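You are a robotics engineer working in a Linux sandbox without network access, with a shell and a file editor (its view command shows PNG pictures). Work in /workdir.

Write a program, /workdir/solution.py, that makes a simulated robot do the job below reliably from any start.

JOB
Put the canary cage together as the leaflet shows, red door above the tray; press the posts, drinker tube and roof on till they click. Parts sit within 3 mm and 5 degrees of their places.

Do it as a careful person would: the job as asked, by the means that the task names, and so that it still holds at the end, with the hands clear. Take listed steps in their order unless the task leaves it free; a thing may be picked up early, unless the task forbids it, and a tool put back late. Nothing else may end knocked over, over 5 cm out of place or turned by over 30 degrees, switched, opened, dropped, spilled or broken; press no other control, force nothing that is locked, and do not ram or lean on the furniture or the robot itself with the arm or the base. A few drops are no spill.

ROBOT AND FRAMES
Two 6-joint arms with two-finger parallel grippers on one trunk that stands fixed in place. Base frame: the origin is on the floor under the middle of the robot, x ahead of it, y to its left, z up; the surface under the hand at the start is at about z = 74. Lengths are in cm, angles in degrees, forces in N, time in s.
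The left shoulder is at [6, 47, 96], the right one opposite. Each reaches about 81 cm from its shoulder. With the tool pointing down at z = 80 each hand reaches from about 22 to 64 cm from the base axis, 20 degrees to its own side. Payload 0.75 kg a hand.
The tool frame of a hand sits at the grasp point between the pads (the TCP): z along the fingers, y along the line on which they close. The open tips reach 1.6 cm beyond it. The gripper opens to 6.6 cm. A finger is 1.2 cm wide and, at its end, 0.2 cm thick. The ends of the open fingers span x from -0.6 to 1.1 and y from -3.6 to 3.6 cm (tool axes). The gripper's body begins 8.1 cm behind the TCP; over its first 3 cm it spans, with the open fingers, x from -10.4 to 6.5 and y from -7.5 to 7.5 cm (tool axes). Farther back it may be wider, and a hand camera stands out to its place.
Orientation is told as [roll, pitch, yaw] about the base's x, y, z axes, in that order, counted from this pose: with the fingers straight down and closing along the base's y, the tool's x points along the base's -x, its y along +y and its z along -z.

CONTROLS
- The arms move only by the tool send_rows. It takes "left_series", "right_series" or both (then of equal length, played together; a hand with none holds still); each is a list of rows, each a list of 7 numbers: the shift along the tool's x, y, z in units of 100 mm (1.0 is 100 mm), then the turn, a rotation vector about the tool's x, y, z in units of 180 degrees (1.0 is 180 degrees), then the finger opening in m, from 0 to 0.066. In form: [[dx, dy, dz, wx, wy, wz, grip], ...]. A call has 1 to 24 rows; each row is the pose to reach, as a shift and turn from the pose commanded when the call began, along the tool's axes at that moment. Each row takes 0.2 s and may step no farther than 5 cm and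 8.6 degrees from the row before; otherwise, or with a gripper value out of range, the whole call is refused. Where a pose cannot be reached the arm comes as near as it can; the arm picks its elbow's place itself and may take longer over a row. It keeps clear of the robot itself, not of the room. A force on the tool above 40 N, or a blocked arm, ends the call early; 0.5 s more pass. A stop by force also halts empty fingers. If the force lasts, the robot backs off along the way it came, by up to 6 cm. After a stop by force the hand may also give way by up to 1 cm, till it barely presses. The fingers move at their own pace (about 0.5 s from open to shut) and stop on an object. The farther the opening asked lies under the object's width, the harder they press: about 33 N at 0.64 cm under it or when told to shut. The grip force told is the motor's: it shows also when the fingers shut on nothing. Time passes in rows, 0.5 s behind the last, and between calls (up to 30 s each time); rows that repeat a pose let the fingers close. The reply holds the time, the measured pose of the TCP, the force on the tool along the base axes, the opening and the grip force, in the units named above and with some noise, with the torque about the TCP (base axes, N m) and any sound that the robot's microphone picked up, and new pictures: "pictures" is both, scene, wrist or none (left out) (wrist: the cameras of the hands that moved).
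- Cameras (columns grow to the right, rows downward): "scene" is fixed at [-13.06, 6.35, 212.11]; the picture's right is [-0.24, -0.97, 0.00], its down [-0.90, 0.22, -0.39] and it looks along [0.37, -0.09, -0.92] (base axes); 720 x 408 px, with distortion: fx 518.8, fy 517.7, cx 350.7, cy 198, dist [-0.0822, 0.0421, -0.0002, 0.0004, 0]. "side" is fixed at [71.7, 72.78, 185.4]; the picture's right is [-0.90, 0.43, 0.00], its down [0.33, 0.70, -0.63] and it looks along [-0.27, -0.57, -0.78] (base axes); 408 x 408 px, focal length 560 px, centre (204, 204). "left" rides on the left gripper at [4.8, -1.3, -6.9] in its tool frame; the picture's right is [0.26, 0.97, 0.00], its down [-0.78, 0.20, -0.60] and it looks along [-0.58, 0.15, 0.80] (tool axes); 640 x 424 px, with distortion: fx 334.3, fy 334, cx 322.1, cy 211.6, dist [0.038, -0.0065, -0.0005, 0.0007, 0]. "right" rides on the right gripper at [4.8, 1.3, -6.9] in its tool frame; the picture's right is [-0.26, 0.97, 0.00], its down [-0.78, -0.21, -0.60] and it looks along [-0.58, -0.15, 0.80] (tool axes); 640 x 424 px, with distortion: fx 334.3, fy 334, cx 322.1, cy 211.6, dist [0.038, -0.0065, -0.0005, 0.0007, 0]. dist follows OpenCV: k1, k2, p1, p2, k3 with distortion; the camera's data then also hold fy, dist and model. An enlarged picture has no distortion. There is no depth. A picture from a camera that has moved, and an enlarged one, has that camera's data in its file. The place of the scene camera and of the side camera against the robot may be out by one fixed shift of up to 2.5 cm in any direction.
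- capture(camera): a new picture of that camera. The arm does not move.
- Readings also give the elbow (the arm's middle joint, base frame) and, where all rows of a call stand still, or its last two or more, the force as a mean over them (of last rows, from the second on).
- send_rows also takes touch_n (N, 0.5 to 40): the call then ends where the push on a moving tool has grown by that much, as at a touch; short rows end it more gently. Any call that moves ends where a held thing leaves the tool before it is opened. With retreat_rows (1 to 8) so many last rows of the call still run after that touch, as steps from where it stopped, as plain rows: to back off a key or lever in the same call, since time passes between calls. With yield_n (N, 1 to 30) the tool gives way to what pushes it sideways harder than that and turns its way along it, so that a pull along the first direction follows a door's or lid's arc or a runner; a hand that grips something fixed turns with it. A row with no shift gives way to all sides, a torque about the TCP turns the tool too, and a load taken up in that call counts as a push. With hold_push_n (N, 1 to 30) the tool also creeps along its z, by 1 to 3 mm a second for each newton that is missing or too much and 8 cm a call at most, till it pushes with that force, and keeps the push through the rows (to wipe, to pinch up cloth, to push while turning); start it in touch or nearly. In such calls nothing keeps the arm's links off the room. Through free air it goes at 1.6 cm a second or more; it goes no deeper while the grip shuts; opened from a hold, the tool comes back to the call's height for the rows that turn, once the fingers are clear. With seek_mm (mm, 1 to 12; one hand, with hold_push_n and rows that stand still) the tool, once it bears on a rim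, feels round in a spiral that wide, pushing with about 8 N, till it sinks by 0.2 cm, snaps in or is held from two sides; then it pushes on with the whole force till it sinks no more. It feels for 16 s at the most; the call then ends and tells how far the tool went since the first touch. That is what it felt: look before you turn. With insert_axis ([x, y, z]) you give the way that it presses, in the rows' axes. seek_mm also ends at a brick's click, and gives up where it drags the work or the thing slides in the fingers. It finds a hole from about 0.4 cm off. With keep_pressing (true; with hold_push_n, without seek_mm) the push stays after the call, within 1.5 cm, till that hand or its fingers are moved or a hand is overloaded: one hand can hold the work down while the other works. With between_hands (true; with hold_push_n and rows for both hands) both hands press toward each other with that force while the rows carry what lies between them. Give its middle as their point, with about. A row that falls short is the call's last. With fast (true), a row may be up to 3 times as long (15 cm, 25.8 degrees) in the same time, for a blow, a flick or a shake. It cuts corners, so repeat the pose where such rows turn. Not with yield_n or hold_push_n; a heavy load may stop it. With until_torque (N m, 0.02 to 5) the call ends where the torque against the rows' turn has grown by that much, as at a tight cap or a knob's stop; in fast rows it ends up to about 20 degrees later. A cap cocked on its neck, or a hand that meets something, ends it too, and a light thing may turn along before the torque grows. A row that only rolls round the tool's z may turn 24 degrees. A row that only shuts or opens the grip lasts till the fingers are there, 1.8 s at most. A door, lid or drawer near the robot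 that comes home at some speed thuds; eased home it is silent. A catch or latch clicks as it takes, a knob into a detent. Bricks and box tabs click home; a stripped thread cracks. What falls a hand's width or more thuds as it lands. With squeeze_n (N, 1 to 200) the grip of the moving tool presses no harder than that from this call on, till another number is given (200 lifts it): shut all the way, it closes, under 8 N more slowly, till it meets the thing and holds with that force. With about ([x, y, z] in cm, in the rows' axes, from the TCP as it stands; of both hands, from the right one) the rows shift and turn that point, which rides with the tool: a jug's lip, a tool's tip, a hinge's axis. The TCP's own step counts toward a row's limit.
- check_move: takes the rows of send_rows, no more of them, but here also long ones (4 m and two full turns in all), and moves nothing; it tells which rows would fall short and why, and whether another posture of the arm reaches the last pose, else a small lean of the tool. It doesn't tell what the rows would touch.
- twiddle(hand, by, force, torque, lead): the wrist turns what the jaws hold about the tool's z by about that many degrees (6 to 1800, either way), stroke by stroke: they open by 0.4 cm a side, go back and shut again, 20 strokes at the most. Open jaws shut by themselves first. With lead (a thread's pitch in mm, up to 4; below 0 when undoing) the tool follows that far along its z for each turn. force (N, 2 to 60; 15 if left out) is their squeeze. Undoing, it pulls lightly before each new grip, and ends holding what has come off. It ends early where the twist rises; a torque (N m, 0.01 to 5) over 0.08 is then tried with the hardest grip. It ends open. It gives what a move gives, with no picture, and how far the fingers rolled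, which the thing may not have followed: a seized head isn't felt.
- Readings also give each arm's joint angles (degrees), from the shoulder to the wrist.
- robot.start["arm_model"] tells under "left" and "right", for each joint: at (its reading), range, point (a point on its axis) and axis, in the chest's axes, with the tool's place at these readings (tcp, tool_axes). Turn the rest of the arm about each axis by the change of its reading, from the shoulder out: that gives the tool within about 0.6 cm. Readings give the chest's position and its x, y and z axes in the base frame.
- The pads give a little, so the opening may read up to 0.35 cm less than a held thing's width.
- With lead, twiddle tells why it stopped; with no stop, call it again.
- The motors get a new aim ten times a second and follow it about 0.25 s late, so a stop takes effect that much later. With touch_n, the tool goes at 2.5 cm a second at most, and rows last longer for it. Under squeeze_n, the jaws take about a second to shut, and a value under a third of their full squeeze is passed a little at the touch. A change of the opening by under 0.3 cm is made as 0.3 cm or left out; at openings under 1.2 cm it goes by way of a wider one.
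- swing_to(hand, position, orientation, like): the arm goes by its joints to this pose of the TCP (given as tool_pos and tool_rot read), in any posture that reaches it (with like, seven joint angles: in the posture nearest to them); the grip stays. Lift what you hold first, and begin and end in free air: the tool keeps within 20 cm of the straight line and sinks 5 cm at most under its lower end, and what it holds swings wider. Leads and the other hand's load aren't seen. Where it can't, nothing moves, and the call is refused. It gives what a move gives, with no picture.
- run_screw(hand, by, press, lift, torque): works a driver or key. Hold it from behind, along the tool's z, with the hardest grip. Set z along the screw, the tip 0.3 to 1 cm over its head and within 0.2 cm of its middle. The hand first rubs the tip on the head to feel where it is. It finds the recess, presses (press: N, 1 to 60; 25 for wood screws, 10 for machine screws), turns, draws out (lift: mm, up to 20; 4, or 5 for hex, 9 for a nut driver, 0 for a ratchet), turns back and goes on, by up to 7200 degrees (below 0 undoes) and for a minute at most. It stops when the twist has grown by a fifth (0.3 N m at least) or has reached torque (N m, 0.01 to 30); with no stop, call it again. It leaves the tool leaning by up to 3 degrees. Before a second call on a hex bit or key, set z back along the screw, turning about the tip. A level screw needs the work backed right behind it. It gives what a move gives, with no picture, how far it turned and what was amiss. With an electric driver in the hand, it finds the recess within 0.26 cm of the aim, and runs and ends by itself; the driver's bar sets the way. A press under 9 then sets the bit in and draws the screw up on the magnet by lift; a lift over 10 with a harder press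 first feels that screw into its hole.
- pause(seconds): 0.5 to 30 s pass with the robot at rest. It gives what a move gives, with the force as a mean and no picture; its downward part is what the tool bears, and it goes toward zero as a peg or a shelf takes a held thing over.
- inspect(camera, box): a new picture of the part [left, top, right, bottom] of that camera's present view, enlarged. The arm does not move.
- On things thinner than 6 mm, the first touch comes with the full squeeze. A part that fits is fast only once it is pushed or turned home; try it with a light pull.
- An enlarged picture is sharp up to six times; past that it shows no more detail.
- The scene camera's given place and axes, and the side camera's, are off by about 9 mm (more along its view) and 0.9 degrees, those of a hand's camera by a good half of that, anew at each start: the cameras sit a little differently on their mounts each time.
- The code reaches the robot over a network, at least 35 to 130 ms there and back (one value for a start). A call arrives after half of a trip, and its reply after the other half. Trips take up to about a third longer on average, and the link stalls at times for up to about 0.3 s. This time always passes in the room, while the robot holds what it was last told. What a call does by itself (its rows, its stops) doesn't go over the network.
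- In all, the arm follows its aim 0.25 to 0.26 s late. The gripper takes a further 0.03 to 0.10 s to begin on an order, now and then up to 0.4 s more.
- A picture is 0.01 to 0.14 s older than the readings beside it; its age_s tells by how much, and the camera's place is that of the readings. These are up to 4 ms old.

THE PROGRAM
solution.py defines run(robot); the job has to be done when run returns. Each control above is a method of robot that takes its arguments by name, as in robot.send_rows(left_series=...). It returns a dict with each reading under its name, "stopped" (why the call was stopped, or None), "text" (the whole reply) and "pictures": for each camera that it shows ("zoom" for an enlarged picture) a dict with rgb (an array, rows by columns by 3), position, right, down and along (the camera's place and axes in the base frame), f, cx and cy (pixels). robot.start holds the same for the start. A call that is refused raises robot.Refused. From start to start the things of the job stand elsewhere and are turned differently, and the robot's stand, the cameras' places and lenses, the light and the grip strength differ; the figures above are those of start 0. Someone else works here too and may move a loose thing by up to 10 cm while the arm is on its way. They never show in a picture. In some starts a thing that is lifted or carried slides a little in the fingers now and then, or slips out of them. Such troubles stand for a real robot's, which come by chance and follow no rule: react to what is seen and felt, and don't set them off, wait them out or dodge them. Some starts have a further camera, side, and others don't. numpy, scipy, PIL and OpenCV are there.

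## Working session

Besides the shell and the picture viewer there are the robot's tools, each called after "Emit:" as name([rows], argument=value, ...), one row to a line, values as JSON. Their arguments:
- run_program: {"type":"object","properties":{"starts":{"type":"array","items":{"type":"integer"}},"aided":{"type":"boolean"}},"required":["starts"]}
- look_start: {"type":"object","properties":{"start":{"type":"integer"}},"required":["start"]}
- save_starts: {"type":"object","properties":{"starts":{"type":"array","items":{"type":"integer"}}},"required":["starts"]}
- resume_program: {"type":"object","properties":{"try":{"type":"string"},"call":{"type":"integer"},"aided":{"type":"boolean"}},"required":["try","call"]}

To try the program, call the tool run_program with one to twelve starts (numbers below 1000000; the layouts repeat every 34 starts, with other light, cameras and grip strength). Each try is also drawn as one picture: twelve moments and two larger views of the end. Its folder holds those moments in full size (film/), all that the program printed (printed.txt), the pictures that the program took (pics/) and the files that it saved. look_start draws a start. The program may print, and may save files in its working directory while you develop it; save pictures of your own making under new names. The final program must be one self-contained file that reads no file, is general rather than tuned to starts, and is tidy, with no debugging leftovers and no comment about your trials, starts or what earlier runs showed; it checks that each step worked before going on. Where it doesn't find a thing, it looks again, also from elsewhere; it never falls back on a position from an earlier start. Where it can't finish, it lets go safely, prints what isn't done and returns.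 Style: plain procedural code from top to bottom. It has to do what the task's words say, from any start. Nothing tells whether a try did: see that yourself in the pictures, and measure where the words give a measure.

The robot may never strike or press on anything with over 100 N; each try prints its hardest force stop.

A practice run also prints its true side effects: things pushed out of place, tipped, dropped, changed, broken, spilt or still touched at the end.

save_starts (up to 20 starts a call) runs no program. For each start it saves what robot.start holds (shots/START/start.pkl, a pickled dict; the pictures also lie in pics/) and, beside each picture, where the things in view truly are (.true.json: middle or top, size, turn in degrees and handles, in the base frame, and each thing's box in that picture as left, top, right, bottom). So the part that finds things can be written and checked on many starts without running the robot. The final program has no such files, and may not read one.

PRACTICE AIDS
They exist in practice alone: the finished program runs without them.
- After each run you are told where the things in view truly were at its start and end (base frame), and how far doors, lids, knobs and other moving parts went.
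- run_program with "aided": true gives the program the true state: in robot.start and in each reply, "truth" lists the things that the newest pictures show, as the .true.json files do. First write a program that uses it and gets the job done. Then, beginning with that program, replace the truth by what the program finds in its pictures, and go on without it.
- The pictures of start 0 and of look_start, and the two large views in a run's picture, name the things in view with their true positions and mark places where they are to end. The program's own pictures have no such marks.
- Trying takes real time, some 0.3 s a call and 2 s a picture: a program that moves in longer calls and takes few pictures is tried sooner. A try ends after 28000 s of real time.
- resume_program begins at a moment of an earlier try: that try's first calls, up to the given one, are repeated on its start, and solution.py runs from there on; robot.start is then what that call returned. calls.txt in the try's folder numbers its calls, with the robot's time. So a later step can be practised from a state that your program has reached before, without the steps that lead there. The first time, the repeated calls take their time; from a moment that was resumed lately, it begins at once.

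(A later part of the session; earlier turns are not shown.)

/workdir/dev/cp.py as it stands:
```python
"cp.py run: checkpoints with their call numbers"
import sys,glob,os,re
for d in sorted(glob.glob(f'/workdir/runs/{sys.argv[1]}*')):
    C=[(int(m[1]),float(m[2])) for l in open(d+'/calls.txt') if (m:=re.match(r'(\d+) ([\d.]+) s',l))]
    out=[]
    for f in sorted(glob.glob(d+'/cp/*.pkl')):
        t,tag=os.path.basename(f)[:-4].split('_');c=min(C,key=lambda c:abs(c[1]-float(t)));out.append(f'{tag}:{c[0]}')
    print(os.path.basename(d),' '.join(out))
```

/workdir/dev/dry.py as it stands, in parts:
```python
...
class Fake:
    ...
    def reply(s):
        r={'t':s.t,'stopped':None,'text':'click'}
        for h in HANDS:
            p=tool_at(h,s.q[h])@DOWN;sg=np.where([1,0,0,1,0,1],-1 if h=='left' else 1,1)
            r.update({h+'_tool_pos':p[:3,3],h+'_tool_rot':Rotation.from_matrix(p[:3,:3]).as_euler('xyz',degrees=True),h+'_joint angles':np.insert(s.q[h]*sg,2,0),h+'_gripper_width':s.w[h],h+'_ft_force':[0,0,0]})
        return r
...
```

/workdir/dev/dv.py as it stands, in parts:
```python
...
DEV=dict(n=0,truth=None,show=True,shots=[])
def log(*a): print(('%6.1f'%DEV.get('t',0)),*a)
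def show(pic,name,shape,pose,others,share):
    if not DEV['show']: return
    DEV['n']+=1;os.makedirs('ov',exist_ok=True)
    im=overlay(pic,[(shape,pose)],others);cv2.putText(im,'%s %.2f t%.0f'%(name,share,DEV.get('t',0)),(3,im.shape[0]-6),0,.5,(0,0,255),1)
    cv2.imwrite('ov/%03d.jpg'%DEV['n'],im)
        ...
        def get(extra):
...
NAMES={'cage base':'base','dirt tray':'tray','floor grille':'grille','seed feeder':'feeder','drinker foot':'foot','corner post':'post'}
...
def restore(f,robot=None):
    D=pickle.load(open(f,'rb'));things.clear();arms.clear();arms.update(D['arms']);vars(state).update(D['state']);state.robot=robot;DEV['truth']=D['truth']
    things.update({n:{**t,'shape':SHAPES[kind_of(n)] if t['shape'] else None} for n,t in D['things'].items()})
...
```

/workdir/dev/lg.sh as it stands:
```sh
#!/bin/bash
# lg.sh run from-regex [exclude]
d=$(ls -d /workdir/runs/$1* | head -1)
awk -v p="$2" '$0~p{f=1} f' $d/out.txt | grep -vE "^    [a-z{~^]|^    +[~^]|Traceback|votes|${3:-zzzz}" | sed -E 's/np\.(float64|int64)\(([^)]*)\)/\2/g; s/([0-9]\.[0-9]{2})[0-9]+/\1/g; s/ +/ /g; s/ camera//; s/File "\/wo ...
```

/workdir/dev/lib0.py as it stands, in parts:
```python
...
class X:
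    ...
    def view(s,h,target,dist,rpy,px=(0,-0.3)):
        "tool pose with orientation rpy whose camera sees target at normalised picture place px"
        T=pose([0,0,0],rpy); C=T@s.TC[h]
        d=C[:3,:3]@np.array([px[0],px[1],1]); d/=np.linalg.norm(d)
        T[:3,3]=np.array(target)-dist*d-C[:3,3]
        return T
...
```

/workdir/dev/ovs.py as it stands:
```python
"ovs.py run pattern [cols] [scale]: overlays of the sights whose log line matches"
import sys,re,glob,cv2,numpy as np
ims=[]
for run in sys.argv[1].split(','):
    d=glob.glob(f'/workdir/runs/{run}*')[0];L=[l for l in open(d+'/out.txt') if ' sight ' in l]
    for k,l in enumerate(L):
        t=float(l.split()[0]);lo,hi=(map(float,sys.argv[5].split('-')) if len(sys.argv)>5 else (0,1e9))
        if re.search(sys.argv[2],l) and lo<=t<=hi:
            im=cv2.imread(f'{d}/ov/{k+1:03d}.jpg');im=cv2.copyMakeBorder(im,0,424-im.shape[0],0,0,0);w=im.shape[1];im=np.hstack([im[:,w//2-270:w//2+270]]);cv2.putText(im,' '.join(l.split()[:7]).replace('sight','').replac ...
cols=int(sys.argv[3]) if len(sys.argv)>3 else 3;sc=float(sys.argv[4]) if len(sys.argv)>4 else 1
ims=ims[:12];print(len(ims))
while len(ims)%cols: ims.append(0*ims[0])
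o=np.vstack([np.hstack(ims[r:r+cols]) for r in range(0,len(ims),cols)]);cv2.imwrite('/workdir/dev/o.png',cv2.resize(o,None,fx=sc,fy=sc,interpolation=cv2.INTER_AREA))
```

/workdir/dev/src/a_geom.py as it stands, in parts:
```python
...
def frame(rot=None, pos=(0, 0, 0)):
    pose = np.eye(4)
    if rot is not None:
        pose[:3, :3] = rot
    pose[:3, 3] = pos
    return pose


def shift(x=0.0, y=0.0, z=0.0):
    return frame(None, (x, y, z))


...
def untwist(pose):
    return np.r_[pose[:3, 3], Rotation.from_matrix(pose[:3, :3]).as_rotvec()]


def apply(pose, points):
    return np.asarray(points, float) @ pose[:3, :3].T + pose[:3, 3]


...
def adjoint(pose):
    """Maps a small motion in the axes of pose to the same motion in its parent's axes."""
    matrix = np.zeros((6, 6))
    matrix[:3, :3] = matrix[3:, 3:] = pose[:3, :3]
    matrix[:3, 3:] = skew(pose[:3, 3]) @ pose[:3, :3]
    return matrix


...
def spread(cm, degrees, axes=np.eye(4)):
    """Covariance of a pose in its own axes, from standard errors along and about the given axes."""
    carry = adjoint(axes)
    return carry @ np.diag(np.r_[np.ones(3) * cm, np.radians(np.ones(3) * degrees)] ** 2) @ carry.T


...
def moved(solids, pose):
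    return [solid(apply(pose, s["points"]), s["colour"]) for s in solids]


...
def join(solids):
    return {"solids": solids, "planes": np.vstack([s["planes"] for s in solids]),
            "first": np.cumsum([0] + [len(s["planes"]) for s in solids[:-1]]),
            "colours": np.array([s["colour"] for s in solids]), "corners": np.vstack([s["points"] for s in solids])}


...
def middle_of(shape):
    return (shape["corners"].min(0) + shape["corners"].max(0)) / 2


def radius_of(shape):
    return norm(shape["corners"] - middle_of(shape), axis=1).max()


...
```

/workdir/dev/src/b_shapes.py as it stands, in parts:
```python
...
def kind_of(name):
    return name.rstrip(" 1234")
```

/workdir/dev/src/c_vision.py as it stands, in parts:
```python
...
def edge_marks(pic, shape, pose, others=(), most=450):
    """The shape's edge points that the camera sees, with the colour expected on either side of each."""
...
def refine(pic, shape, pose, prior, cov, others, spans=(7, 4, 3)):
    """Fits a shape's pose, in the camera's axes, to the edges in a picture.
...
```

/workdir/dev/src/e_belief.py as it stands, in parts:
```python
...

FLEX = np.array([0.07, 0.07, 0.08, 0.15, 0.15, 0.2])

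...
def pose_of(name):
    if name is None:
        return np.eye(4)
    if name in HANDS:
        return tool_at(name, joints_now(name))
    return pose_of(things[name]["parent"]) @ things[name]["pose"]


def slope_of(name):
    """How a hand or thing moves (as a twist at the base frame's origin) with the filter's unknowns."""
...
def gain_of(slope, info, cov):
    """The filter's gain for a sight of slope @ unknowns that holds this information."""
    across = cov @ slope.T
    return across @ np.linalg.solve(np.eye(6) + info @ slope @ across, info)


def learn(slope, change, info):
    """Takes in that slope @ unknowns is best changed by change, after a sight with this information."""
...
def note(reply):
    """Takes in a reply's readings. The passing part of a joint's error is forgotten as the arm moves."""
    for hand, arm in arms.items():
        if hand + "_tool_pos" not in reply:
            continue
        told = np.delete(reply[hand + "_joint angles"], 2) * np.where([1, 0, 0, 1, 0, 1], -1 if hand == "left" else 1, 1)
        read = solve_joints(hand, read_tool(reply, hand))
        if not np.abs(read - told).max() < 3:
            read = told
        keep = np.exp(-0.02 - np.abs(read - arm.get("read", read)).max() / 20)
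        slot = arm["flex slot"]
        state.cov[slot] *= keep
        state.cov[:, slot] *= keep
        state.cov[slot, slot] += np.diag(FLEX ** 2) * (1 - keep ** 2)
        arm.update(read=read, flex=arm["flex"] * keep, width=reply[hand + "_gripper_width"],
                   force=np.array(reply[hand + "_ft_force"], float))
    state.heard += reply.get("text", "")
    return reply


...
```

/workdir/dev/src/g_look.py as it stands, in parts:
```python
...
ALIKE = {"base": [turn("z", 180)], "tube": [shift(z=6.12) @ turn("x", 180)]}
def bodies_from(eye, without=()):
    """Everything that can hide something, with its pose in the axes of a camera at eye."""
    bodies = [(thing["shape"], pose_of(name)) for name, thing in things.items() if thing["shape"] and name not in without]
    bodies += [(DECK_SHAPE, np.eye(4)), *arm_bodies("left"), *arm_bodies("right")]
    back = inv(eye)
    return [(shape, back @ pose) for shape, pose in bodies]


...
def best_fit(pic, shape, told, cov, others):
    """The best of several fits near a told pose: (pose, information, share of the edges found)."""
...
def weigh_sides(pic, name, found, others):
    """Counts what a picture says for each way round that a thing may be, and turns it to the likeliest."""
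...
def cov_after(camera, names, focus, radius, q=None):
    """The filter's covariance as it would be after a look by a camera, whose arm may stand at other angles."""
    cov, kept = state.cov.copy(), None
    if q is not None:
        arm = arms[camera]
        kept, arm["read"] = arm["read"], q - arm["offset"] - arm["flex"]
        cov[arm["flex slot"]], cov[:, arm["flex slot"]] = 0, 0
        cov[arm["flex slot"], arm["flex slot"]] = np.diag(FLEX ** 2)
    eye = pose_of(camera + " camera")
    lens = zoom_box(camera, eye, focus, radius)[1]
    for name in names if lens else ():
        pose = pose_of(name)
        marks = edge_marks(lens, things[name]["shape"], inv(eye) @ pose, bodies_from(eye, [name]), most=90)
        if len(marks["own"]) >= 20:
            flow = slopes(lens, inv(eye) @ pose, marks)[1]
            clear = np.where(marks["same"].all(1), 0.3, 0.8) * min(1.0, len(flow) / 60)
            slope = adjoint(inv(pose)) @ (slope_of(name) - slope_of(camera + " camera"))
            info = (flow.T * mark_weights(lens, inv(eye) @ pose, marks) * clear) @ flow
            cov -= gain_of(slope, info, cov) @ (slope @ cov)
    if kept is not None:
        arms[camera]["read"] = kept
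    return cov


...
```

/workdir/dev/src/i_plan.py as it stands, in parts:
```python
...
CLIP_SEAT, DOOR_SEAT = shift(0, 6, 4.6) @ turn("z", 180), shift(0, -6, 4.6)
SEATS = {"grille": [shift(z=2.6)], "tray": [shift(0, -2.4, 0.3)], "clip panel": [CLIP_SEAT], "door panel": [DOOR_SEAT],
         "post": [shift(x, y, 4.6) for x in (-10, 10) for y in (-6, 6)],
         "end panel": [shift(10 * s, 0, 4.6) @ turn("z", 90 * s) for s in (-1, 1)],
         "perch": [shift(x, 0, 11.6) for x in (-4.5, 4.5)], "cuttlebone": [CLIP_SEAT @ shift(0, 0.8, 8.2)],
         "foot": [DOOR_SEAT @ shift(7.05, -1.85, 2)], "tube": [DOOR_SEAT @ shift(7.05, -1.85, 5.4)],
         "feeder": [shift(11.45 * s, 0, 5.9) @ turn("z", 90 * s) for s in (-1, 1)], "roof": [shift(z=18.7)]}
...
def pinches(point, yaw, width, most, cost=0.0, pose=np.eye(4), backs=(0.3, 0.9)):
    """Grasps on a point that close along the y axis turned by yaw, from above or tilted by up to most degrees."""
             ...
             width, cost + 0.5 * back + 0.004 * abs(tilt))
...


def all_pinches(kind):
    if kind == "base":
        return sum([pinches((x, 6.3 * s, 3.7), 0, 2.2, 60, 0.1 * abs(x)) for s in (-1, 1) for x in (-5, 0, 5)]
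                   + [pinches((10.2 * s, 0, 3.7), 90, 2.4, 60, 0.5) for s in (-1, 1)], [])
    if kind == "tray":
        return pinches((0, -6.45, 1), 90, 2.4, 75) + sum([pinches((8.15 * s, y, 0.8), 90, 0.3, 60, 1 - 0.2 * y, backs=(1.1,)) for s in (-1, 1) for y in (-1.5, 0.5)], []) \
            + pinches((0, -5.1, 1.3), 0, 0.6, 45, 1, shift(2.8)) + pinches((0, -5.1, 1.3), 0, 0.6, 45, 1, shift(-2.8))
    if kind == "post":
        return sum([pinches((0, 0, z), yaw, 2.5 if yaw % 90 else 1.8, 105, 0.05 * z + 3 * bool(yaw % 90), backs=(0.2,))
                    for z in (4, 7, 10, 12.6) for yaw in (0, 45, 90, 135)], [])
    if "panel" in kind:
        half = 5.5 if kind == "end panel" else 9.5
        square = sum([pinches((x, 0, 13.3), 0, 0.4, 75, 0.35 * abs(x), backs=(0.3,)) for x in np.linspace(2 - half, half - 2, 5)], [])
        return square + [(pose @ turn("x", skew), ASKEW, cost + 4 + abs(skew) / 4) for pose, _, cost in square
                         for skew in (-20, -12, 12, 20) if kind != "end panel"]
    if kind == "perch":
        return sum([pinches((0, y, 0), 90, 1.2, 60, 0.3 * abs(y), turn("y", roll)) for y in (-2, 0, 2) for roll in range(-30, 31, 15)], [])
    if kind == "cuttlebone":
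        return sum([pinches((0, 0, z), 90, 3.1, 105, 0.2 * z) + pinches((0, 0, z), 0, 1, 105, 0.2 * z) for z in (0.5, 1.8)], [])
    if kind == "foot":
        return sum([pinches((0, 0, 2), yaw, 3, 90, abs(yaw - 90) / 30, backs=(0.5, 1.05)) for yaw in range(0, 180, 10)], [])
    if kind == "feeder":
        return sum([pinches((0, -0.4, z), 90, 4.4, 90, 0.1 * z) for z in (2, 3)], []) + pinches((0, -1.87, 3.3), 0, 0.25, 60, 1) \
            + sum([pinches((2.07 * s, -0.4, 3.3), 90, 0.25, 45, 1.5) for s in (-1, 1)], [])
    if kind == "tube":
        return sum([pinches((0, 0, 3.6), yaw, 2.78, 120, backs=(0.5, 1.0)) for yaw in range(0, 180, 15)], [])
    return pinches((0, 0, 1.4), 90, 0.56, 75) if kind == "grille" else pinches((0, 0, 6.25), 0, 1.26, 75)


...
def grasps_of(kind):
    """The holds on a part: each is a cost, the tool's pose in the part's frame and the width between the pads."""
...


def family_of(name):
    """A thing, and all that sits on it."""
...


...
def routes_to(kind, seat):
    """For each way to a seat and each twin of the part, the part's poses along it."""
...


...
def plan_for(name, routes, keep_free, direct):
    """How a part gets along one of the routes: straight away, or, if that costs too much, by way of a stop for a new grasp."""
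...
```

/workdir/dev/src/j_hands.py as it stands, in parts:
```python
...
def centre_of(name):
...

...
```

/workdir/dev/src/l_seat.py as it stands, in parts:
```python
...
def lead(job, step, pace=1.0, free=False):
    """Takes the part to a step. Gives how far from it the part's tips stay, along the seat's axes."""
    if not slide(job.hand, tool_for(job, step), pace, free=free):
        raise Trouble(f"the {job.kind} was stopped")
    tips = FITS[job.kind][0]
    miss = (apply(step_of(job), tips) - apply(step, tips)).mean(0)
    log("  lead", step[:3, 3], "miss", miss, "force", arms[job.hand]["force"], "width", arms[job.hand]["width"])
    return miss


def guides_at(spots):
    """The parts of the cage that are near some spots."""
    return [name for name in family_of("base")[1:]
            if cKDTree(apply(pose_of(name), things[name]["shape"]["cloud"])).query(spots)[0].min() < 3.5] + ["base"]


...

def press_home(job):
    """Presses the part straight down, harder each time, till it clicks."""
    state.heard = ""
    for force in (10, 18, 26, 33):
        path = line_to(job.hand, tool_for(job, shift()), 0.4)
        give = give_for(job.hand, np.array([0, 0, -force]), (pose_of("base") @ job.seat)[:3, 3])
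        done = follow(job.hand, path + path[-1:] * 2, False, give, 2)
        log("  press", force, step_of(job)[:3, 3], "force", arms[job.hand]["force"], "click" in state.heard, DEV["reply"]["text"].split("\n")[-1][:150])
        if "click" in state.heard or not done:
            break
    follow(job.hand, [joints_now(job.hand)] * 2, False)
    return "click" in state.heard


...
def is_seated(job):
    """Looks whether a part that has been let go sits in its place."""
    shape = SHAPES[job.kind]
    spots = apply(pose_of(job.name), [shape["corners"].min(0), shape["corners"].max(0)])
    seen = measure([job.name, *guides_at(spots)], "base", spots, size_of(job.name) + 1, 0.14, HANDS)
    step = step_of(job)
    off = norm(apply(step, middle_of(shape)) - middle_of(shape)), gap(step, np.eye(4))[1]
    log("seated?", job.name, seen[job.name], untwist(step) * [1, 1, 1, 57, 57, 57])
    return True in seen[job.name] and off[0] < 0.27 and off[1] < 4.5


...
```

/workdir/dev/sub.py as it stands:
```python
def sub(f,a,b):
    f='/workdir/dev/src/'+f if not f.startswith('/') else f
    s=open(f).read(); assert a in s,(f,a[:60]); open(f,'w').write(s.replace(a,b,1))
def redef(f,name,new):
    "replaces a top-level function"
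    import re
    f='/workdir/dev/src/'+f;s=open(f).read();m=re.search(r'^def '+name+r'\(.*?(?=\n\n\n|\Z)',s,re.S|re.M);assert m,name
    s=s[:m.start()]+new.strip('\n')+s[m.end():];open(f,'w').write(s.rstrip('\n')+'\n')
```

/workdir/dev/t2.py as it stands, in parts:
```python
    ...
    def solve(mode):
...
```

View /workdir/dev/o.png

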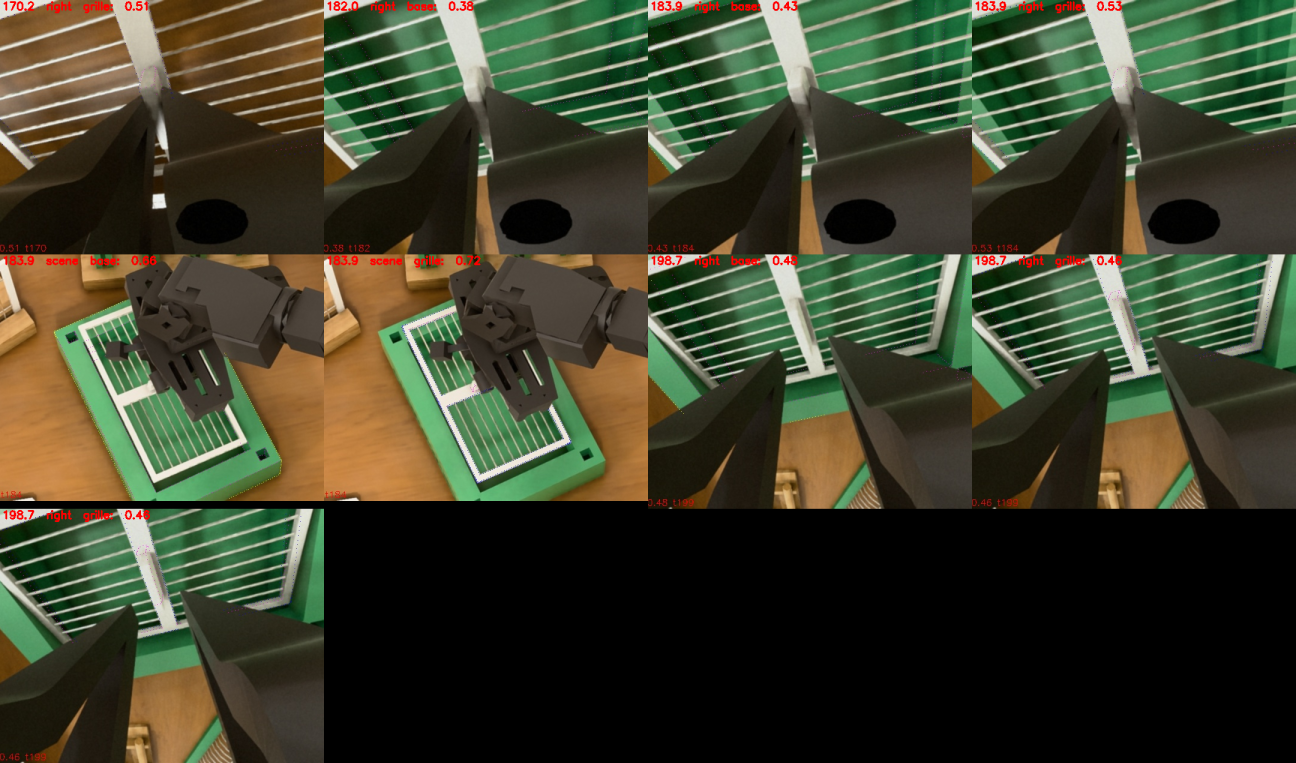

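```bash
cd /workdir/dev; python - <<'E'
from sub import *
sub('e_belief.py','FLEX = np.array([0.07, 0.07, 0.08, 0.15, 0.15, 0.2])','FLEX = np.array([0.2, 0.18, 0.2, 0.35, 0.35, 0.35])')
sub('e_belief.py','keep = np.exp(-0.02 - np.abs(read - arm.get("read", read)).max() / 20)','keep = np.exp(-(np.abs(read - arm.get("read", read)).max() / 40) ** 1.4)')
redef('g_look.py','sight','''
def bias_of(shape, pose):
    """Covariance of the error that all edges of a thing share in one picture, mostly in its distance."""
    middle = apply(pose, middle_of(shape))
    ray = np.r_[middle @ pose[:3, :3], 0, 0, 0] * 0.02 / min(radius_of(shape), 9)
    return np.outer(ray, ray) + spread(0.015, 0.9 / radius_of(shape), shift(*middle_of(shape)))


def slack_of(name):
    """The thing whose pose is at fault when this one isn't quite where it was thought, and how it may have moved."""
    parent = things[name]["parent"]
    if parent in HANDS:
        return name, spread((0.4, 0.08, 0.4), (1.5, 9, 1.5), inv(things[name]["pose"]))
    if parent is not None:
        return slack_of(parent)
    return name, spread((0.7, 0.7, 0.02), (0.1, 0.1, 50 / radius_of(things[name]["shape"])), frame(pose_of(name)[:3, :3].T))


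def sight(pic, name, least=0.45, start=None):
    """Fits a thing in a picture, from a start if one is given, and learns from that if enough of its edges were found.

    Gives whether they were, or None if too little of the thing is in view."""
    eye, pose, shape = pose_of(pic["camera"]), pose_of(name), things[name]["shape"]
    told, others = inv(eye) @ pose, bodies_from(eye, [name])
    if start is None and len(edge_marks(pic, shape, told, others)["own"]) < 20:
        return None
    slope = adjoint(inv(pose)) @ (slope_of(name) - slope_of(pic["camera"]))
    cov, bias = slope @ state.cov @ slope.T, bias_of(shape, told)
    if start is None:
        found, info, share, _ = best_fit(pic, shape, told, cov + bias, others)
    else:
        found, info, share, _ = refine(pic, shape, inv(eye) @ start, told, cov + bias, others)
    change = untwist(inv(told) @ found)
    surprise = change @ np.linalg.solve(cov + bias, change)
    if start is None and (share < least + 0.05 or surprise > 20):
        culprit, slack = slack_of(name)
        carry = slope[:, things[culprit]["slot"]]
        wider = cov + carry @ slack @ carry.T
        again = best_fit(pic, shape, told, wider + bias, others)
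        log(f"  wider {name}: share {share:.2f} -> {again[2]:.2f} d2 {surprise:.0f}")
        if again[2] > max(least + 0.07, share + (0.07 if surprise < 20 else -0.01)):
            (found, info, share, _), cov, change = again, wider, untwist(inv(told) @ again[0])
            state.cov[things[culprit]["slot"], things[culprit]["slot"]] += slack
    log(f"  sight {pic['camera']} {name}: share {share:.2f} d2 {change @ inv(cov + bias) @ change:.1f}", change * [1, 1, 1, 57, 57, 57])
    show(pic, name, shape, found, others, share)
    if share < least:
        return False
    learn(slope, cov @ np.linalg.solve(cov + bias, change), np.linalg.solve(np.eye(6) + info @ bias, info))
    if name in ALIKE:
        weigh_sides(pic, name, found, others)
    return True
''')
sub('g_look.py','''            cov -= gain_of(slope, info, cov)''','''            info = np.linalg.solve(np.eye(6) + info @ bias_of(things[name]["shape"], inv(eye) @ pose), info)
            cov -= gain_of(slope, info, cov)''')
sub('l_seat.py','''"width", arms[job.hand]["width"])''','''"width", arms[job.hand]["width"], true_error(job.name))''')
sub('l_seat.py','''untwist(step) * [1, 1, 1, 57, 57, 57])''','''untwist(step) * [1, 1, 1, 57, 57, 57], true_error(job.name))''')
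E
cat >> dv.py <<'E'
def true_error(name):
    "belief minus truth of a part's middle against the base, in the base's axes"
    tr=DEV['reply'].get('truth') or DEV['truth'] or []
    b=[t for t in tr if t['name']=='cage base'];c=[t for t in tr if NAMES.get(t['name'],t['name']).replace('drinker ','').replace('cage ','')==kind_of(name)]
    if not b or not c: return ''
    B=pose_of('base');mine=centre_of(name)-centre_of('base');e=min([mine-np.subtract(t['centre'],b[0]['centre']) for t in c],key=norm)
    return 'ERR '+str(e@B[:3,:3])
E
cat dall.txt
```

```text
(no output)
```

Emit:
resume_program(try="020_start3", call=79, aided=true)

```text
start 3: the program ran to its end; ended at 458 s after 154 calls; force stops 0; side effects: none; picture: runs/021_start3/film.png
truly, at the start (base frame, cm): cage base middle [40.8, -7.1, 76.3], turned 83.0 degrees; dirt tray middle [25.0, 21.1, 75.0], turned -92.0 degrees; floor grille middle [22.9, -21.9, 75.1], turned -84.0 degrees; door panel middle [52.4, 24.6, 81.5], turned -66.0 degrees; clip panel middle [55.2, 25.9, 81.5], turned 114.0 degrees; end panel middle [44.2, 28.8, 81.5], turned -66.0 degrees; end panel middle [50.1, 15.7, 81.5], turned -66.0 degrees; perch middle [32.0, -31.8, 75.8], turned 2.0 degrees; perch middle [35.6, -31.7, 75.8], turned 2.0 degrees; cuttlebone middle [42.6, -51.2, 77.5], turned -85.0 degrees; seed feeder middle [24.4, -39.4, 76.0], turned 25.0 degrees; seed feeder middle [25.0, -56.2, 76.0], turned -96.0 degrees; drinker foot middle [24.3, -2.8, 76.1], turned -14.0 degrees; corner post middle [56.3, 1.1, 83.0], turned -96.0 degrees; corner post middle [55.8, -3.9, 83.0], turned -96.0 degrees; corner post middle [55.3, -8.9, 83.0], turned -96.0 degrees
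truly, at the end (base frame, cm): cage base middle [34.1, -2.5, 76.3], turned -89.0 degrees; dirt tray middle [31.0, -2.5, 75.4], turned -89.0 degrees; floor grille middle [34.2, -2.5, 77.7], turned 91.0 degrees; door panel middle [52.4, 24.6, 81.5], turned -66.0 degrees; clip panel middle [55.2, 25.9, 81.5], turned 114.0 degrees; end panel middle [44.2, 28.8, 81.5], turned -66.0 degrees; end panel middle [50.1, 15.7, 81.5], turned -66.0 degrees; perch middle [32.0, -31.8, 75.8], turned 2.0 degrees; perch middle [35.6, -31.7, 75.8], turned 2.0 degrees; cuttlebone middle [42.6, -51.2, 77.5], turned -85.0 degrees; seed feeder middle [24.4, -39.4, 76.0], turned 25.0 degrees; seed feeder middle [25.0, -56.2, 76.0], turned -96.0 degrees; drinker foot middle [33.7, 36.2, 76.1], turned -40.0 degrees; corner post middle [56.1, 0.9, 83.0], turned -96.0 degrees; corner post middle [28.3, -12.6, 85.3], turned -89.0 degrees; corner post middle [40.3, -12.4, 85.3], turned -179.0 degrees
done 7
```

```bash
cd /workdir/dev; ./lg.sh 021 "STEP 2" "settle|sight|wider" | sed -E 's/force \[[^]]*\] width [0-9.]+//'| cut -c1-190; python cp.py 021; cat dall.txt
```

```text
 162.3 STEP 2 grille
 162.3 plan grille {'cost': 0.59, 'hand': 'right', 'hold': 0.6, 'route': 0}
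 166.2 measure grille doubt 0.13 {'grille': []}
 169.6 grip right grille width 0.48 of 0.56 off [-0.09 0.12 -0.02 0.04 -0.33 -0.39]
 170.8 plan grille {'cost': 0.0, 'hand': 'right', 'hold': 0.0, 'route': 0}
 170.8 == checkpoint held grille cpu 2
 185.2 lead [-0.26 -0.31 4.79] miss [-0.06 -0.08 -0.25]  ERR [-0.09 -0.09 0.02]
 185.2 measure grille doubt 0.10 {'grille': [True], 'base': [True]}
 187.3 lead [-0.26 -0.31 3.99] miss [-0.04 -0.03 -0.04]  ERR [0.06 0.03 0.02]
 188.9 lead [-0.26 -0.31 2.74] miss [ 0.04 0.09 -0.02]  ERR [0.11 0.05 0.09]
 190.1 lead [0.29 0.24 2.74] miss [ 0.01 -0.07 -0.2 ]  ERR [0.24 0.12 0.02]
 192.7 lead [0.2 0.17 2.08] miss [ 0. -0.01 -0.02]  ERR [0.29 0.16 0.04]
 194.8 lead [0.13 0.13 1.1 ] miss [ 0. -0.05 0.05]  ERR [0.26 0.14 0.04]
 196.2 lead [ 0.05 0.05 -0.1 ] miss [-0.03 -0.07 0.17]  ERR [ 0.14 0.05 -0.05]
 198.8 measure grille doubt 0.10 {'grille': [True, True], 'base': [True]}
 198.8 seated? grille [True, True] [-0.08 -0.08 0.04 0.14 0.17 0.08] ERR [ 0.05 -0.02 0.02]
 198.8 == checkpoint s3 cpu 9
 198.8 errors base 0.6,-0.5,0.0/0 tray 0.2,0.0,0.0/-0 gril 0.5,-0.5,0.0/0 door 0.2,0.1,0.0/0 clip 0.3,0.0,0.0/0 end 0.3,0.1,0.1/0 end 0.3,0.0,0.1/0 perc 0.1,-0.0,-0.0/-0 
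 198.8 STEP 3 tray
 198.8 plan tray {'cost': 2.65, 'hand': 'left', 'hold': 2.6, 'route': 0}
 208.9 measure tray doubt 0.12 {'tray': []}
 212.3 grip left tray width 0.22 of 0.30 off [ 0.02 0.06 0.14 -0.01 0.19 0.2 ]
 213.4 plan tray {'cost': 0.0, 'hand': 'left', 'hold': 0.0, 'route': 0}
 213.4 == checkpoint held tray cpu 11
 222.6 lead [ 0. -13.6 0.9] miss [-0.13 0.01 -0.27]  ERR [ 0.04 -0.66 0.22]
 232.9 measure tray doubt 0.07 {'tray': [True, True, True], 'grille': [True, True, True], 'base': [True, True, True]}
 234.5 lead [ 0. -13.1 0.17] miss [0.04 0.1 0.03]  ERR [-0.12 -0. -0.08]
 236.3 lead [ 0. -11. 0.15] miss [ 0.02 0.02 -0.04]  ERR [-0.12 -0.04 -0.03]
 237.9 lead [ 0. -8.2 -0.15] miss [0.01 0.13 0.22]  ERR [-0.04 -0.04 -0.1 ]
 254.3 measure tray doubt 0.09 {'tray': [True, True], 'grille': [True], 'base': [True]}
 254.3 seated? tray [True, True] [-0.01 0.25 0.01 0.02 -0.1 0.05] ERR [-0.02 0.23 -0.11]
 254.3 == checkpoint s4 cpu 21
 254.3 errors base 0.1,-0.1,0.0/-1 tray 0.2,-0.3,-0.1/-1 gril 0.1,-0.0,0.1/-1 door 0.2,-0.1,0.0/0 clip 0.3,-0.1,0.0/0 end 0.3,-0.0,0.0/0 end 0.3,-0.1,0.1/0 perc -0.0,-0.1
 254.3 STEP 4 cage site
 254.3 plan base {'cost': 0.15, 'hand': 'left', 'hold': 0.1, 'route': 0}
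 271.1 measure base doubt 0.12 {'base': []}
 276.6 grip left base width 2.16 of 2.20 off [-0.13 -0.46 0.73 1.23 -0.56 -0.12]
 277.6 plan base {'cost': 0.0, 'hand': 'left', 'hold': 0.0, 'route': 0}
 286.1 == checkpoint s5 cpu 27
 286.1 errors base -0.0,-0.0,0.0/-0 tray 0.9,-0.0,-0.1/0 gril -0.1,0.1,0.0/0 door 0.2,-0.1,0.0/0 clip 0.3,-0.1,0.0/0 end 0.3,-0.0,0.0/0 end 0.3,-0.1,0.1/0 perc -0.0,-0.1,
 286.1 STEP 5 post
 286.1 plan post 1 {'cost': 0.48, 'hand': 'right', 'hold': 0.5, 'route': 1}
 300.6 measure post 1 doubt 0.14 {'post 1': []}
 305.0 grip right post 1 width 1.69 of 1.80 off [-0.04 0.12 0.06 -0.22 0.06 -0.15]
 306.4 plan post 1 {'cost': 0.0, 'hand': 'right', 'hold': 0.0, 'route': 1}
 306.4 == checkpoint held post 1 cpu 33
 330.6 measure post 1 doubt 0.04 {'post 1': [True, True, True, True], 'grille': [True, None, None, True], 'base': [True, True, False, True]}
 332.2 lead [0. 0. 2.1] miss [ 0.11 0.12 -0.24]  ERR [ -6.82 -15.79 4.26]
 336.2 lead [0. 0. 0.8] miss [-0.03 -0.05 -0.01]  ERR [ -6.97 -16.11 3.18]
 338.0 press 10 [-0.04 -0.1 0.05] force [0.9 0.9 8.4] False chest axes: [[1.0, 0.0, 0.00], [0.0, 1.0, 0.0], [-0.00, 0.0, 1.0]]
 339.6 press 18 [ 0.06 -0.14 0.02] force [-1.2 -0.5 14.2] False chest axes: [[1.0, 0.0, 0.00], [0.0, 1.0, 0.0], [-0.00, 0.0, 1.0]]
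 341.1 press 26 [ 0.06 -0.18 -0.08] force [ 6.2 8.6 20.1] False heard: snap
 342.7 press 33 [ 0.19 -0.26 -0.08] force [ 2.7 4.7 25.6] False chest axes: [[1.0, 0.0, 0.00], [0.0, 1.0, 0.0], [-0.00, 0.0, 1.0]]
 346.5 measure post 1 doubt 0.09 {'post 1': [True, True, True, True], 'tray': [False, True], 'grille': [True, True], 'base': [True, True]}
 346.5 seated? post 1 [True, True, True, True] [ 0.06 -0.08 -0.07 -0.63 -0.31 1.33] ERR [ -6.38 -16.1 2.3 ]
 346.5 == checkpoint s6 cpu 50
 346.5 errors base -0.8,-0.1,0.0/-1 tray 0.1,-0.0,-0.1/-0 gril -1.0,-0.0,0.1/-1 door 0.2,-0.1,0.0/0 clip 0.3,-0.1,0.0/0 end 0.3,-0.0,0.0/0 end 0.2,-0.1,0.1/0 perc -0.1,-0
 346.5 STEP 6 post
 346.5 plan post 2 {'cost': 0.48, 'hand': 'right', 'hold': 0.5, 'route': 0}
 364.5 measure post 2 doubt 0.13 {'post 2': []}
 367.9 grip right post 2 width 1.69 of 1.80 off [ 0.03 0.11 -0.07 -0.55 0.1 0.11]
 369.3 plan post 2 {'cost': 0.0, 'hand': 'right', 'hold': 0.0, 'route': 0}
 369.3 == checkpoint held post 2 cpu 56
 388.5 measure post 2 doubt 0.05 {'post 2': [True, True, None, True], 'grille': [True, True, True, True], 'base': [True, True, True, True]}
 390.4 lead [0. 0. 2.1] miss [-0.09 0.02 0.01]  ERR [ 0.08 -0.06 0.07]
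 392.8 lead [0. 0. 0.8] miss [-0.02 0.02 0.17]  ERR [ 0.01 -0.08 0.03]
 394.8 press 10 [ 0.03 -0.07 0.02] force [-1.8 -3.3 8.1] False chest axes: [[1.0, 0.0, 0.00], [0.0, 1.0, 0.0], [-0.00, 0.0, 1.0]]
 396.4 press 18 [-0. -0.06 -0.13] force [ 0.3 -1.5 15.8] False heard: snap
 398.0 press 26 [-0.04 -0.06 -0.15] force [ 2. 1. 22.9] False chest axes: [[1.0, 0.0, 0.00], [0.0, 1.0, -0.00], [-0.00, 0.00, 1.0]]
 399.6 press 33 [-0.06 -0.06 -0.29] force [-0.9 -2.2 28.8] False chest axes: [[1.0, 0.0, 0.00], [0.0, 1.0, 0.0], [-0.00, 0.0, 1.0]]
 403.1 measure post 2 doubt 0.10 {'post 2': [True, True, True, True], 'tray': [False, None], 'grille': [True, None], 'base': [True, True]}
 403.1 seated? post 2 [True, True, True, True] [-0.01 -0.01 0.07 -0.2 -0.29 -0.5 ] ERR [ 0.02 -0.07 0.14]
 403.1 == checkpoint s7 cpu 70
 403.1 errors base 0.1,-0.1,-0.0/0 tray 0.9,-0.1,-0.1/0 gril -0.0,-0.1,0.1/0 door 0.2,-0.1,0.0/0 clip 0.3,-0.1,0.0/0 end 0.3,-0.0,0.0/0 end 0.2,-0.1,0.1/0 perc -0.1,-0.1,
 403.1 STEP 7 post
 403.1 plan post 3 {'cost': 0.58, 'hand': 'right', 'hold': 0.6, 'route': 1}
 425.9 measure post 3 doubt 0.13 {'post 3': []}
 429.2 grip right post 3 width 1.69 of 1.80 off [ 0.01 -0.04 -0.07 0.01 -0.12 -0.01]
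 430.6 plan post 3 {'cost': 0.01, 'hand': 'right', 'hold': 0.0, 'route': 1}
 430.6 == checkpoint held post 3 cpu 75
 436.5 measure post 3 doubt 0.05 {'post 3': [True], 'tray': [False], 'grille': [True], 'base': [True]}
 439.1 lead [0. 0. 2.1] miss [-0.01 0.03 -0.15]  ERR [ 0.01 -0.19 -0.05]
 440.5 lead [0. 0. 0.8] miss [-0.03 -0.02 0.03]  ERR [-0.08 -0.21 -0.07]
 442.5 press 10 [ 0.12 0.02 -0.02] force [-2.4 -1.2 10.6] False chest axes: [[1.0, 0.0, 0.00], [0.0, 1.0, 0.0], [-0.00, 0.0, 1.0]]
 444.1 press 18 [ 0.14 0.04 -0.11] force [-2.9 -2. 16.7] False heard: snap
 445.7 press 26 [ 0.13 0.06 -0.12] force [-4.4 -2. 25.6] False chest axes: [[1.0, 0.0, 0.00], [0.0, 1.0, -0.00], [-0.00, 0.00, 1.0]]
 447.3 press 33 [ 0.17 0.08 -0.27] force [-4.2 -0.3 31.6] False chest axes: [[1.0, 0.0, 0.00], [0.0, 1.0, -0.00], [-0.00, 0.00, 1.0]]
 450.8 measure post 3 doubt 0.12 {'post 3': [True, True, True, True], 'tray': [True, True], 'grille': [True, True], 'base': [True, True]}
 450.8 seated? post 3 [True, True, True, True] [ 0.02 0.91 0.05 -0.05 -0.08 0.29] ERR [-0.06 0.72 0.05]
 dv.py", line 129, in dev_run
 m_run.py", line 53, in do_step
 m_run.py", line 53, in <lambda>
 m_run.py", line 45, in fit_next
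 l_seat.py", line 184, in fit
dv.Trouble: the post is not in its place
021_start3 heldgrille:86 s3:100 heldtray:108 s4:129 s5:146 heldpost1:156 s6:179 heldpost2:188 s7:208 heldpost3:218
0 cpu 116 t 522 grips 19 ["17 feeder: the arms can't bring the feeder to its place"]
1 cpu 118 t 497 grips 19 ["17 feeder: the arms can't bring the feeder to its place"]
2 cpu 109 t 514 grips 19 ["17 feeder: the arms can't bring the feeder to its place"]
4 cpu 84 t 480 grips 14 ['12 end panel: the end panel could not be taken up']
5 cpu 105 t 505 grips 18 ["17 feeder: the arms can't bring the feeder to its place"]
6 cpu 153 t 652 grips 24 []
```

```bash
cd /workdir/dev; ./lg.sh 021 "STEP 4" | head -16; ./lg.sh 021 " 447.3" | head -20; python ovs.py 021 "post" 4 0.6 430-460
```

```text
 254.3 STEP 4 cage site
 254.3 plan base {'cost': 0.15, 'hand': 'left', 'hold': 0.1, 'route': 0}
 269.6 sight left base: share 0.92 d2 0.2 [-0.02 0.01 0.03 0.02 -0.07 0.11]
 271.1 measure base doubt 0.12 {'base': []}
 271.1 settle left 0.36
 272.0 settle left 0.28
 273.4 settle left 0.78
 274.1 settle left 0.87
 276.6 grip left base width 2.16 of 2.20 off [-0.13 -0.46 0.73 1.23 -0.56 -0.12]
 277.6 sight left base: share 0.88 d2 2.8 [-0.26 -0.05 -0.05 -0.39 1.14 -0.33]
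 277.6 plan base {'cost': 0.0, 'hand': 'left', 'hold': 0.0, 'route': 0}
 286.1 sight left base: share 0.71 d2 0.7 [ 0.18 0.33 0.02 0.07 -0.17 -0. ]
 286.1 == checkpoint s5 cpu 27
 286.1 errors base -0.0,-0.0,0.0/-0 tray 0.9,-0.0,-0.1/0 gril -0.1,0.1,0.0/0 door 0.2,-0.1,0.0/0 clip 0.3,-0.1,0.0/0 end 0.3,-0.0,0.0/0 end 0.3,-0.1,0.1/0 perc -0.0,-0.1,
 286.1 STEP 5 post
 286.1 plan post 1 {'cost': 0.48, 'hand': 'right', 'hold': 0.5, 'route': 1}
 447.3 press 33 [ 0.17 0.08 -0.27] force [-4.2 -0.3 31.6] False chest axes: [[1.0, 0.0, 0.00], [0.0, 1.0, -0.00], [-0.00, 0.00, 1.0]]
 450.8 sight left base: share 0.63 d2 1.3 [ 0.11 -0.01 0.04 -0.04 -0.02 0.39]
 450.8 sight left grille: share 0.64 d2 7.0 [ 0. 0.08 0.01 -0.02 0.03 -0. ]
 450.8 wider tray: share 0.40 -> 0.66 d2 0
 450.8 sight left tray: share 0.66 d2 2.4 [ 0.01 -1.04 0.03 0.09 0.01 -0.06]
 450.8 sight left post 3: share 0.90 d2 9.4 [ 0.74 -0.19 -0.07 -0.25 0.31 -0.33]
 450.8 sight left post 3: share 0.92 d2 0.9 [ 0.12 0.09 0.04 0.1 -0.13 0.06]
 450.8 wider base: share 0.22 -> 0.71 d2 51
 450.8 sight scene base: share 0.71 d2 1.9 [-0.05 0.95 -0. -0.06 -0.02 0.01]
 450.8 sight scene grille: share 0.56 d2 6.1 [-0.01 0.08 -0.03 0. -0.02 -0.02]
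 450.8 wider tray: share 0.31 -> 0.63 d2 3
 450.8 sight scene tray: share 0.63 d2 2.8 [ 0. -0.99 0.3 0.14 -0.03 -0.33]
 450.8 sight scene post 3: share 0.68 d2 1.8 [ 0.15 0.09 0.12 0.04 -0.04 0.57]
 450.8 sight scene post 3: share 0.68 d2 0.2 [ 0.01 0. 0.01 -0.01 -0.02 0.21]
 450.8 measure post 3 doubt 0.12 {'post 3': [True, True, True, True], 'tray': [True, True], 'grille': [True, True], 'base': [True, True]}
 450.8 seated? post 3 [True, True, True, True] [ 0.02 0.91 0.05 -0.05 -0.08 0.29] ERR [-0.06 0.72 0.05]
 dv.py", line 129, in dev_run
 m_run.py", line 53, in do_step
 m_run.py", line 53, in <lambda>
 m_run.py", line 45, in fit_next
6
```

View /workdir/dev/o.png

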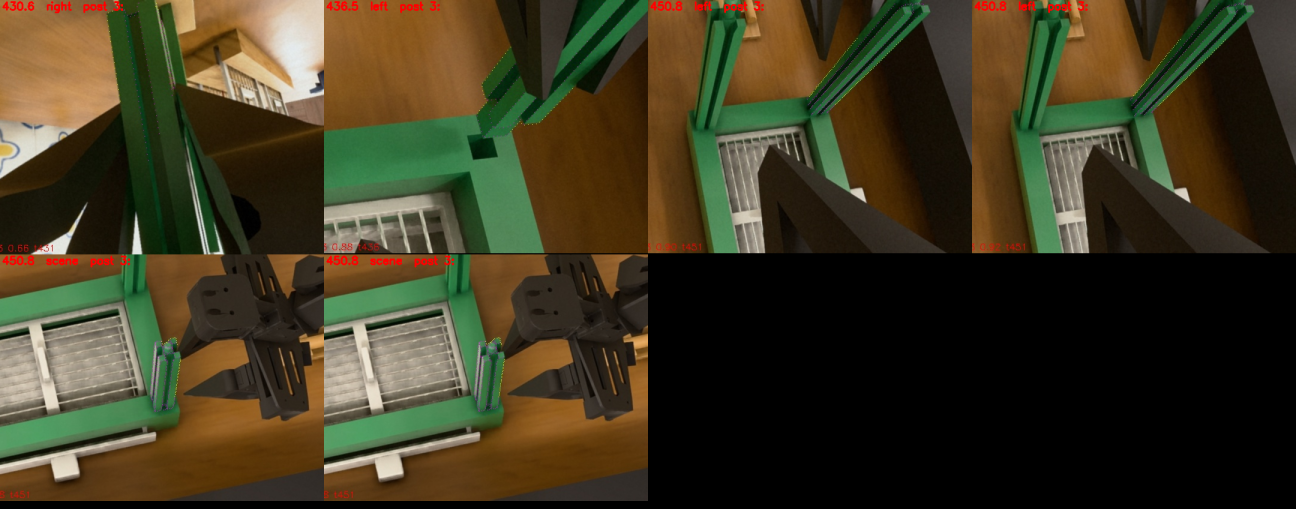

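```bash
cd /workdir/dev; python - <<'E'
from sub import *
sub('g_look.py','''    if parent is not None:
        return slack_of(parent)
''','''    if parent in RACKED or kind_of(name) == "post" and parent == "base":
        return slack_of(parent)
    if parent is not None:
        return name, spread((0.05, 0.8, 0.05), 0.2) if name == "tray" else spread(0.25, 15 / radius_of(things[name]["shape"]))
''')
sub('i_plan.py','''pinches((x, 6.3 * s, 3.7), 0, 2.2, 60, 0.1 * abs(x)) for s''','''pinches((x, 6.3 * s, 4.2), 0, 2.2, 30, 0.2 * abs(x), backs=(0.7,)) for s''')
sub('i_plan.py','''[pinches((10.2 * s, 0, 3.7), 90, 2.4, 60, 0.5) for s''','''[pinches((10.2 * s, 0, 4.2), 90, 2.4, 30, 1.5, backs=(0.7,)) for s''')
sub('i_plan.py','"tray": [shift(0, -2.4, 0.3)]','"tray": [shift(0, -2.4, 0.34)]')
sub('l_seat.py','''    return [name for name in family_of("base")[1:]
            if cKDTree''','''    return [name for name in family_of("base")[1:] if name not in ("tray", "grille")
            and cKDTree''')
sub('l_seat.py','''"click" in state.heard, DEV["reply"]["text"].split("\\n")[-1][:150])''','''state.heard)''')
sub('l_seat.py','if "click" in state.heard or not done:','if clicked() or not done:')
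sub('l_seat.py','    return "click" in state.heard','    return clicked()')
sub('l_seat.py','def press_home(job):','''def clicked():
    return "snap" in state.heard or "click" in state.heard


def press_home(job):''')
sub('l_seat.py','(10, 18, 26, 33)','(14, 21, 27, 33)')
sub('e_belief.py','state.heard += reply.get("text", "")','state.heard += " ".join(line for line in reply.get("text", "").split("\\n") if line.startswith("heard"))')
sub('/workdir/dev/dry.py',"'text':'click'","'text':'heard: snap'")
E
grep -E " plan " dry/4.txt | tail -9 | sed -E 's/np\.(float64|int64)\(([^)]*)\)/\2/g; s/([0-9]\.[0-9]{2})[0-9]+/\1/g'| cut -c1-150;  grep -E " plan |STEP" dry/6.txt | tail -32 | sed -E 's/np\.(float64|int64)\(([^)]*)\)/\2/g; s/([0-9]\.[0-9]{2})[0-9]+/\1/g'| cut -c1-150; cat > t.py <<'E'
from why import *
import dv
restore('dry/5_17.pkl');state.robot=Fake()
P=dv.pass_cost;n=[0]
def pc(*a):
    c=P(*a);n[0]+=1
    if n[0]%50==1: print(a[0][:3,3],a[1],a[3],c)
    return c
dv.pass_cost=pc
A=dv.hands_apart
def ha(a,b):
    r=A(a,b);print('apart',r.shape,r.max(),(r>.3).sum());return r
dv.hands_apart=ha
print(plan_for('feeder 1',pose_of('base')@routes_to('feeder',SEATS['feeder'][0]),state.keep_free,9)['cost'],n)
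print([(round(c,1),w) for c,_,w in grasps_of('feeder') if w<1][::5])
E
python t.py
```

```text
 354.4 plan end panel 2 {'cost': 4.95, 'hand': 'left', 'hold': 1.1, 'stop': array([30.2, 12.7, 96. ]), 'new hold': 0.8}
 365.5 plan end panel 2 {'cost': 3.83, 'hand': 'left', 'hold': 0.0, 'stop': array([ 44.5,  12.4, 102. ]), 'new hold': 0.8}
 378.1 plan end panel 2 {'cost': 3.12, 'hand': 'left', 'hold': 0.0, 'stop': array([ 44.5,  12.4, 102. ]), 'new hold': 0.8}
 392.7 plan end panel 2 {'cost': 3.12, 'hand': 'left', 'hold': 0.0, 'stop': array([ 44.5,  12.4, 102. ]), 'new hold': 0.8}
 407.3 plan end panel 2 {'cost': 3.12, 'hand': 'left', 'hold': 0.0, 'stop': array([ 44.5,  12.4, 102. ]), 'new hold': 0.8}
 421.9 plan end panel 2 {'cost': 3.12, 'hand': 'left', 'hold': 0.0, 'stop': array([ 44.5,  12.4, 102. ]), 'new hold': 0.8}
 436.5 plan end panel 2 {'cost': 3.12, 'hand': 'left', 'hold': 0.0, 'stop': array([ 44.5,  12.4, 102. ]), 'new hold': 0.8}
 451.1 plan end panel 2 {'cost': 3.12, 'hand': 'left', 'hold': 0.0, 'stop': array([ 44.5,  12.4, 102. ]), 'new hold': 0.8}
 465.7 plan end panel 2 {'cost': 3.12, 'hand': 'left', 'hold': 0.0, 'stop': array([ 44.5,  12.4, 102. ]), 'new hold': 0.8}
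 307.9 plan end panel 1 {'cost': 0.05, 'hand': 'left', 'hold': 0.0, 'route': 0}
 323.4 STEP 12 end panel cpu 67
 323.4 plan end panel 2 {'cost': 4.79, 'hand': 'left', 'hold': 1.6, 'stop': array([41. , 11.7, 96. ]), 'new hold': 0.3}
 334.5 plan end panel 2 {'cost': 3.18, 'hand': 'left', 'hold': 0.0, 'stop': array([41. , 11.7, 96. ]), 'new hold': 0.3}
 353.9 plan end panel 2 {'cost': 0.0, 'hand': 'right', 'hold': 0.0, 'route': 1}
 373.6 STEP 13 perch cpu 73
 373.6 plan perch 1 {'cost': 0.60, 'hand': 'right', 'hold': 0.6, 'route': 21}
 388.3 plan perch 1 {'cost': 0.0, 'hand': 'right', 'hold': 0.0, 'route': 21}
 411.4 STEP 14 perch cpu 89
 411.4 plan perch 2 {'cost': 0.84, 'hand': 'right', 'hold': 0.8, 'route': 22}
 422.1 plan perch 2 {'cost': 0.0, 'hand': 'right', 'hold': 0.0, 'route': 4}
 439.0 STEP 15 cuttlebone cpu 95
 439.0 plan cuttlebone {'cost': 0.98, 'hand': 'right', 'hold': 0.6, 'route': 1}
 449.5 plan cuttlebone {'cost': 0.37, 'hand': 'right', 'hold': 0.0, 'route': 1}
 465.2 STEP 16 foot cpu 99
 465.2 plan foot {'cost': 3.45, 'hand': 'left', 'hold': 2.1, 'route': 0}
 476.5 plan foot {'cost': 1.32, 'hand': 'left', 'hold': 0.0, 'route': 0}
 500.4 STEP 17 feeder cpu 105
 500.4 plan feeder 1 {'cost': 9.64, 'hand': 'right', 'hold': 1.6, 'stop': array([ 38., -10., 100.]), 'new hold': 4.1}
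 512.3 plan feeder 1 {'cost': 8.04, 'hand': 'right', 'hold': 0.0, 'stop': array([ 38., -10., 100.]), 'new hold': 4.1}
 534.1 plan feeder 1 {'cost': 3.13, 'hand': 'left', 'hold': 0.0, 'route': 0}
 558.8 STEP 18 feeder cpu 128
 558.8 plan feeder 2 {'cost': 0.77, 'hand': 'right', 'hold': 0.8, 'route': 0}
 569.9 plan feeder 2 {'cost': 0.0, 'hand': 'right', 'hold': 0.0, 'route': 0}
 581.4 STEP 19 tube cpu 131
 581.4 plan tube {'cost': 3.77, 'hand': 'left', 'hold': 0.8, 'stop': array([49. , 13.1, 75.4]), 'new hold': 0.8}
 593.7 plan tube {'cost': 2.97, 'hand': 'left', 'hold': 0.0, 'stop': array([49. , 13.1, 75.4]), 'new hold': 0.8}
 601.6 plan tube {'cost': 0.89, 'hand': 'left', 'hold': 0.9, 'route': 11}
 613.5 plan tube {'cost': 0.01, 'hand': 'left', 'hold': 0.0, 'route': 11}
 629.4 STEP 20 roof cpu 152
 629.4 plan roof {'cost': 0.21, 'hand': 'right', 'hold': 0.2, 'route': 0}
 638.1 plan roof {'cost': 0.0, 'hand': 'right', 'hold': 0.0, 'route': 0}
[22. 20. 74.] right left inf
[26. 20. 74.] right left inf
apart (55, 29) -0.14640970230102557 0
inf [70]
[(1.6, 0.25), (1.5, 0.25), (1.2, 0.25), (1.6, 0.25), (1.6, 0.25), (2.0, 0.25), (2.0, 0.25)]
```

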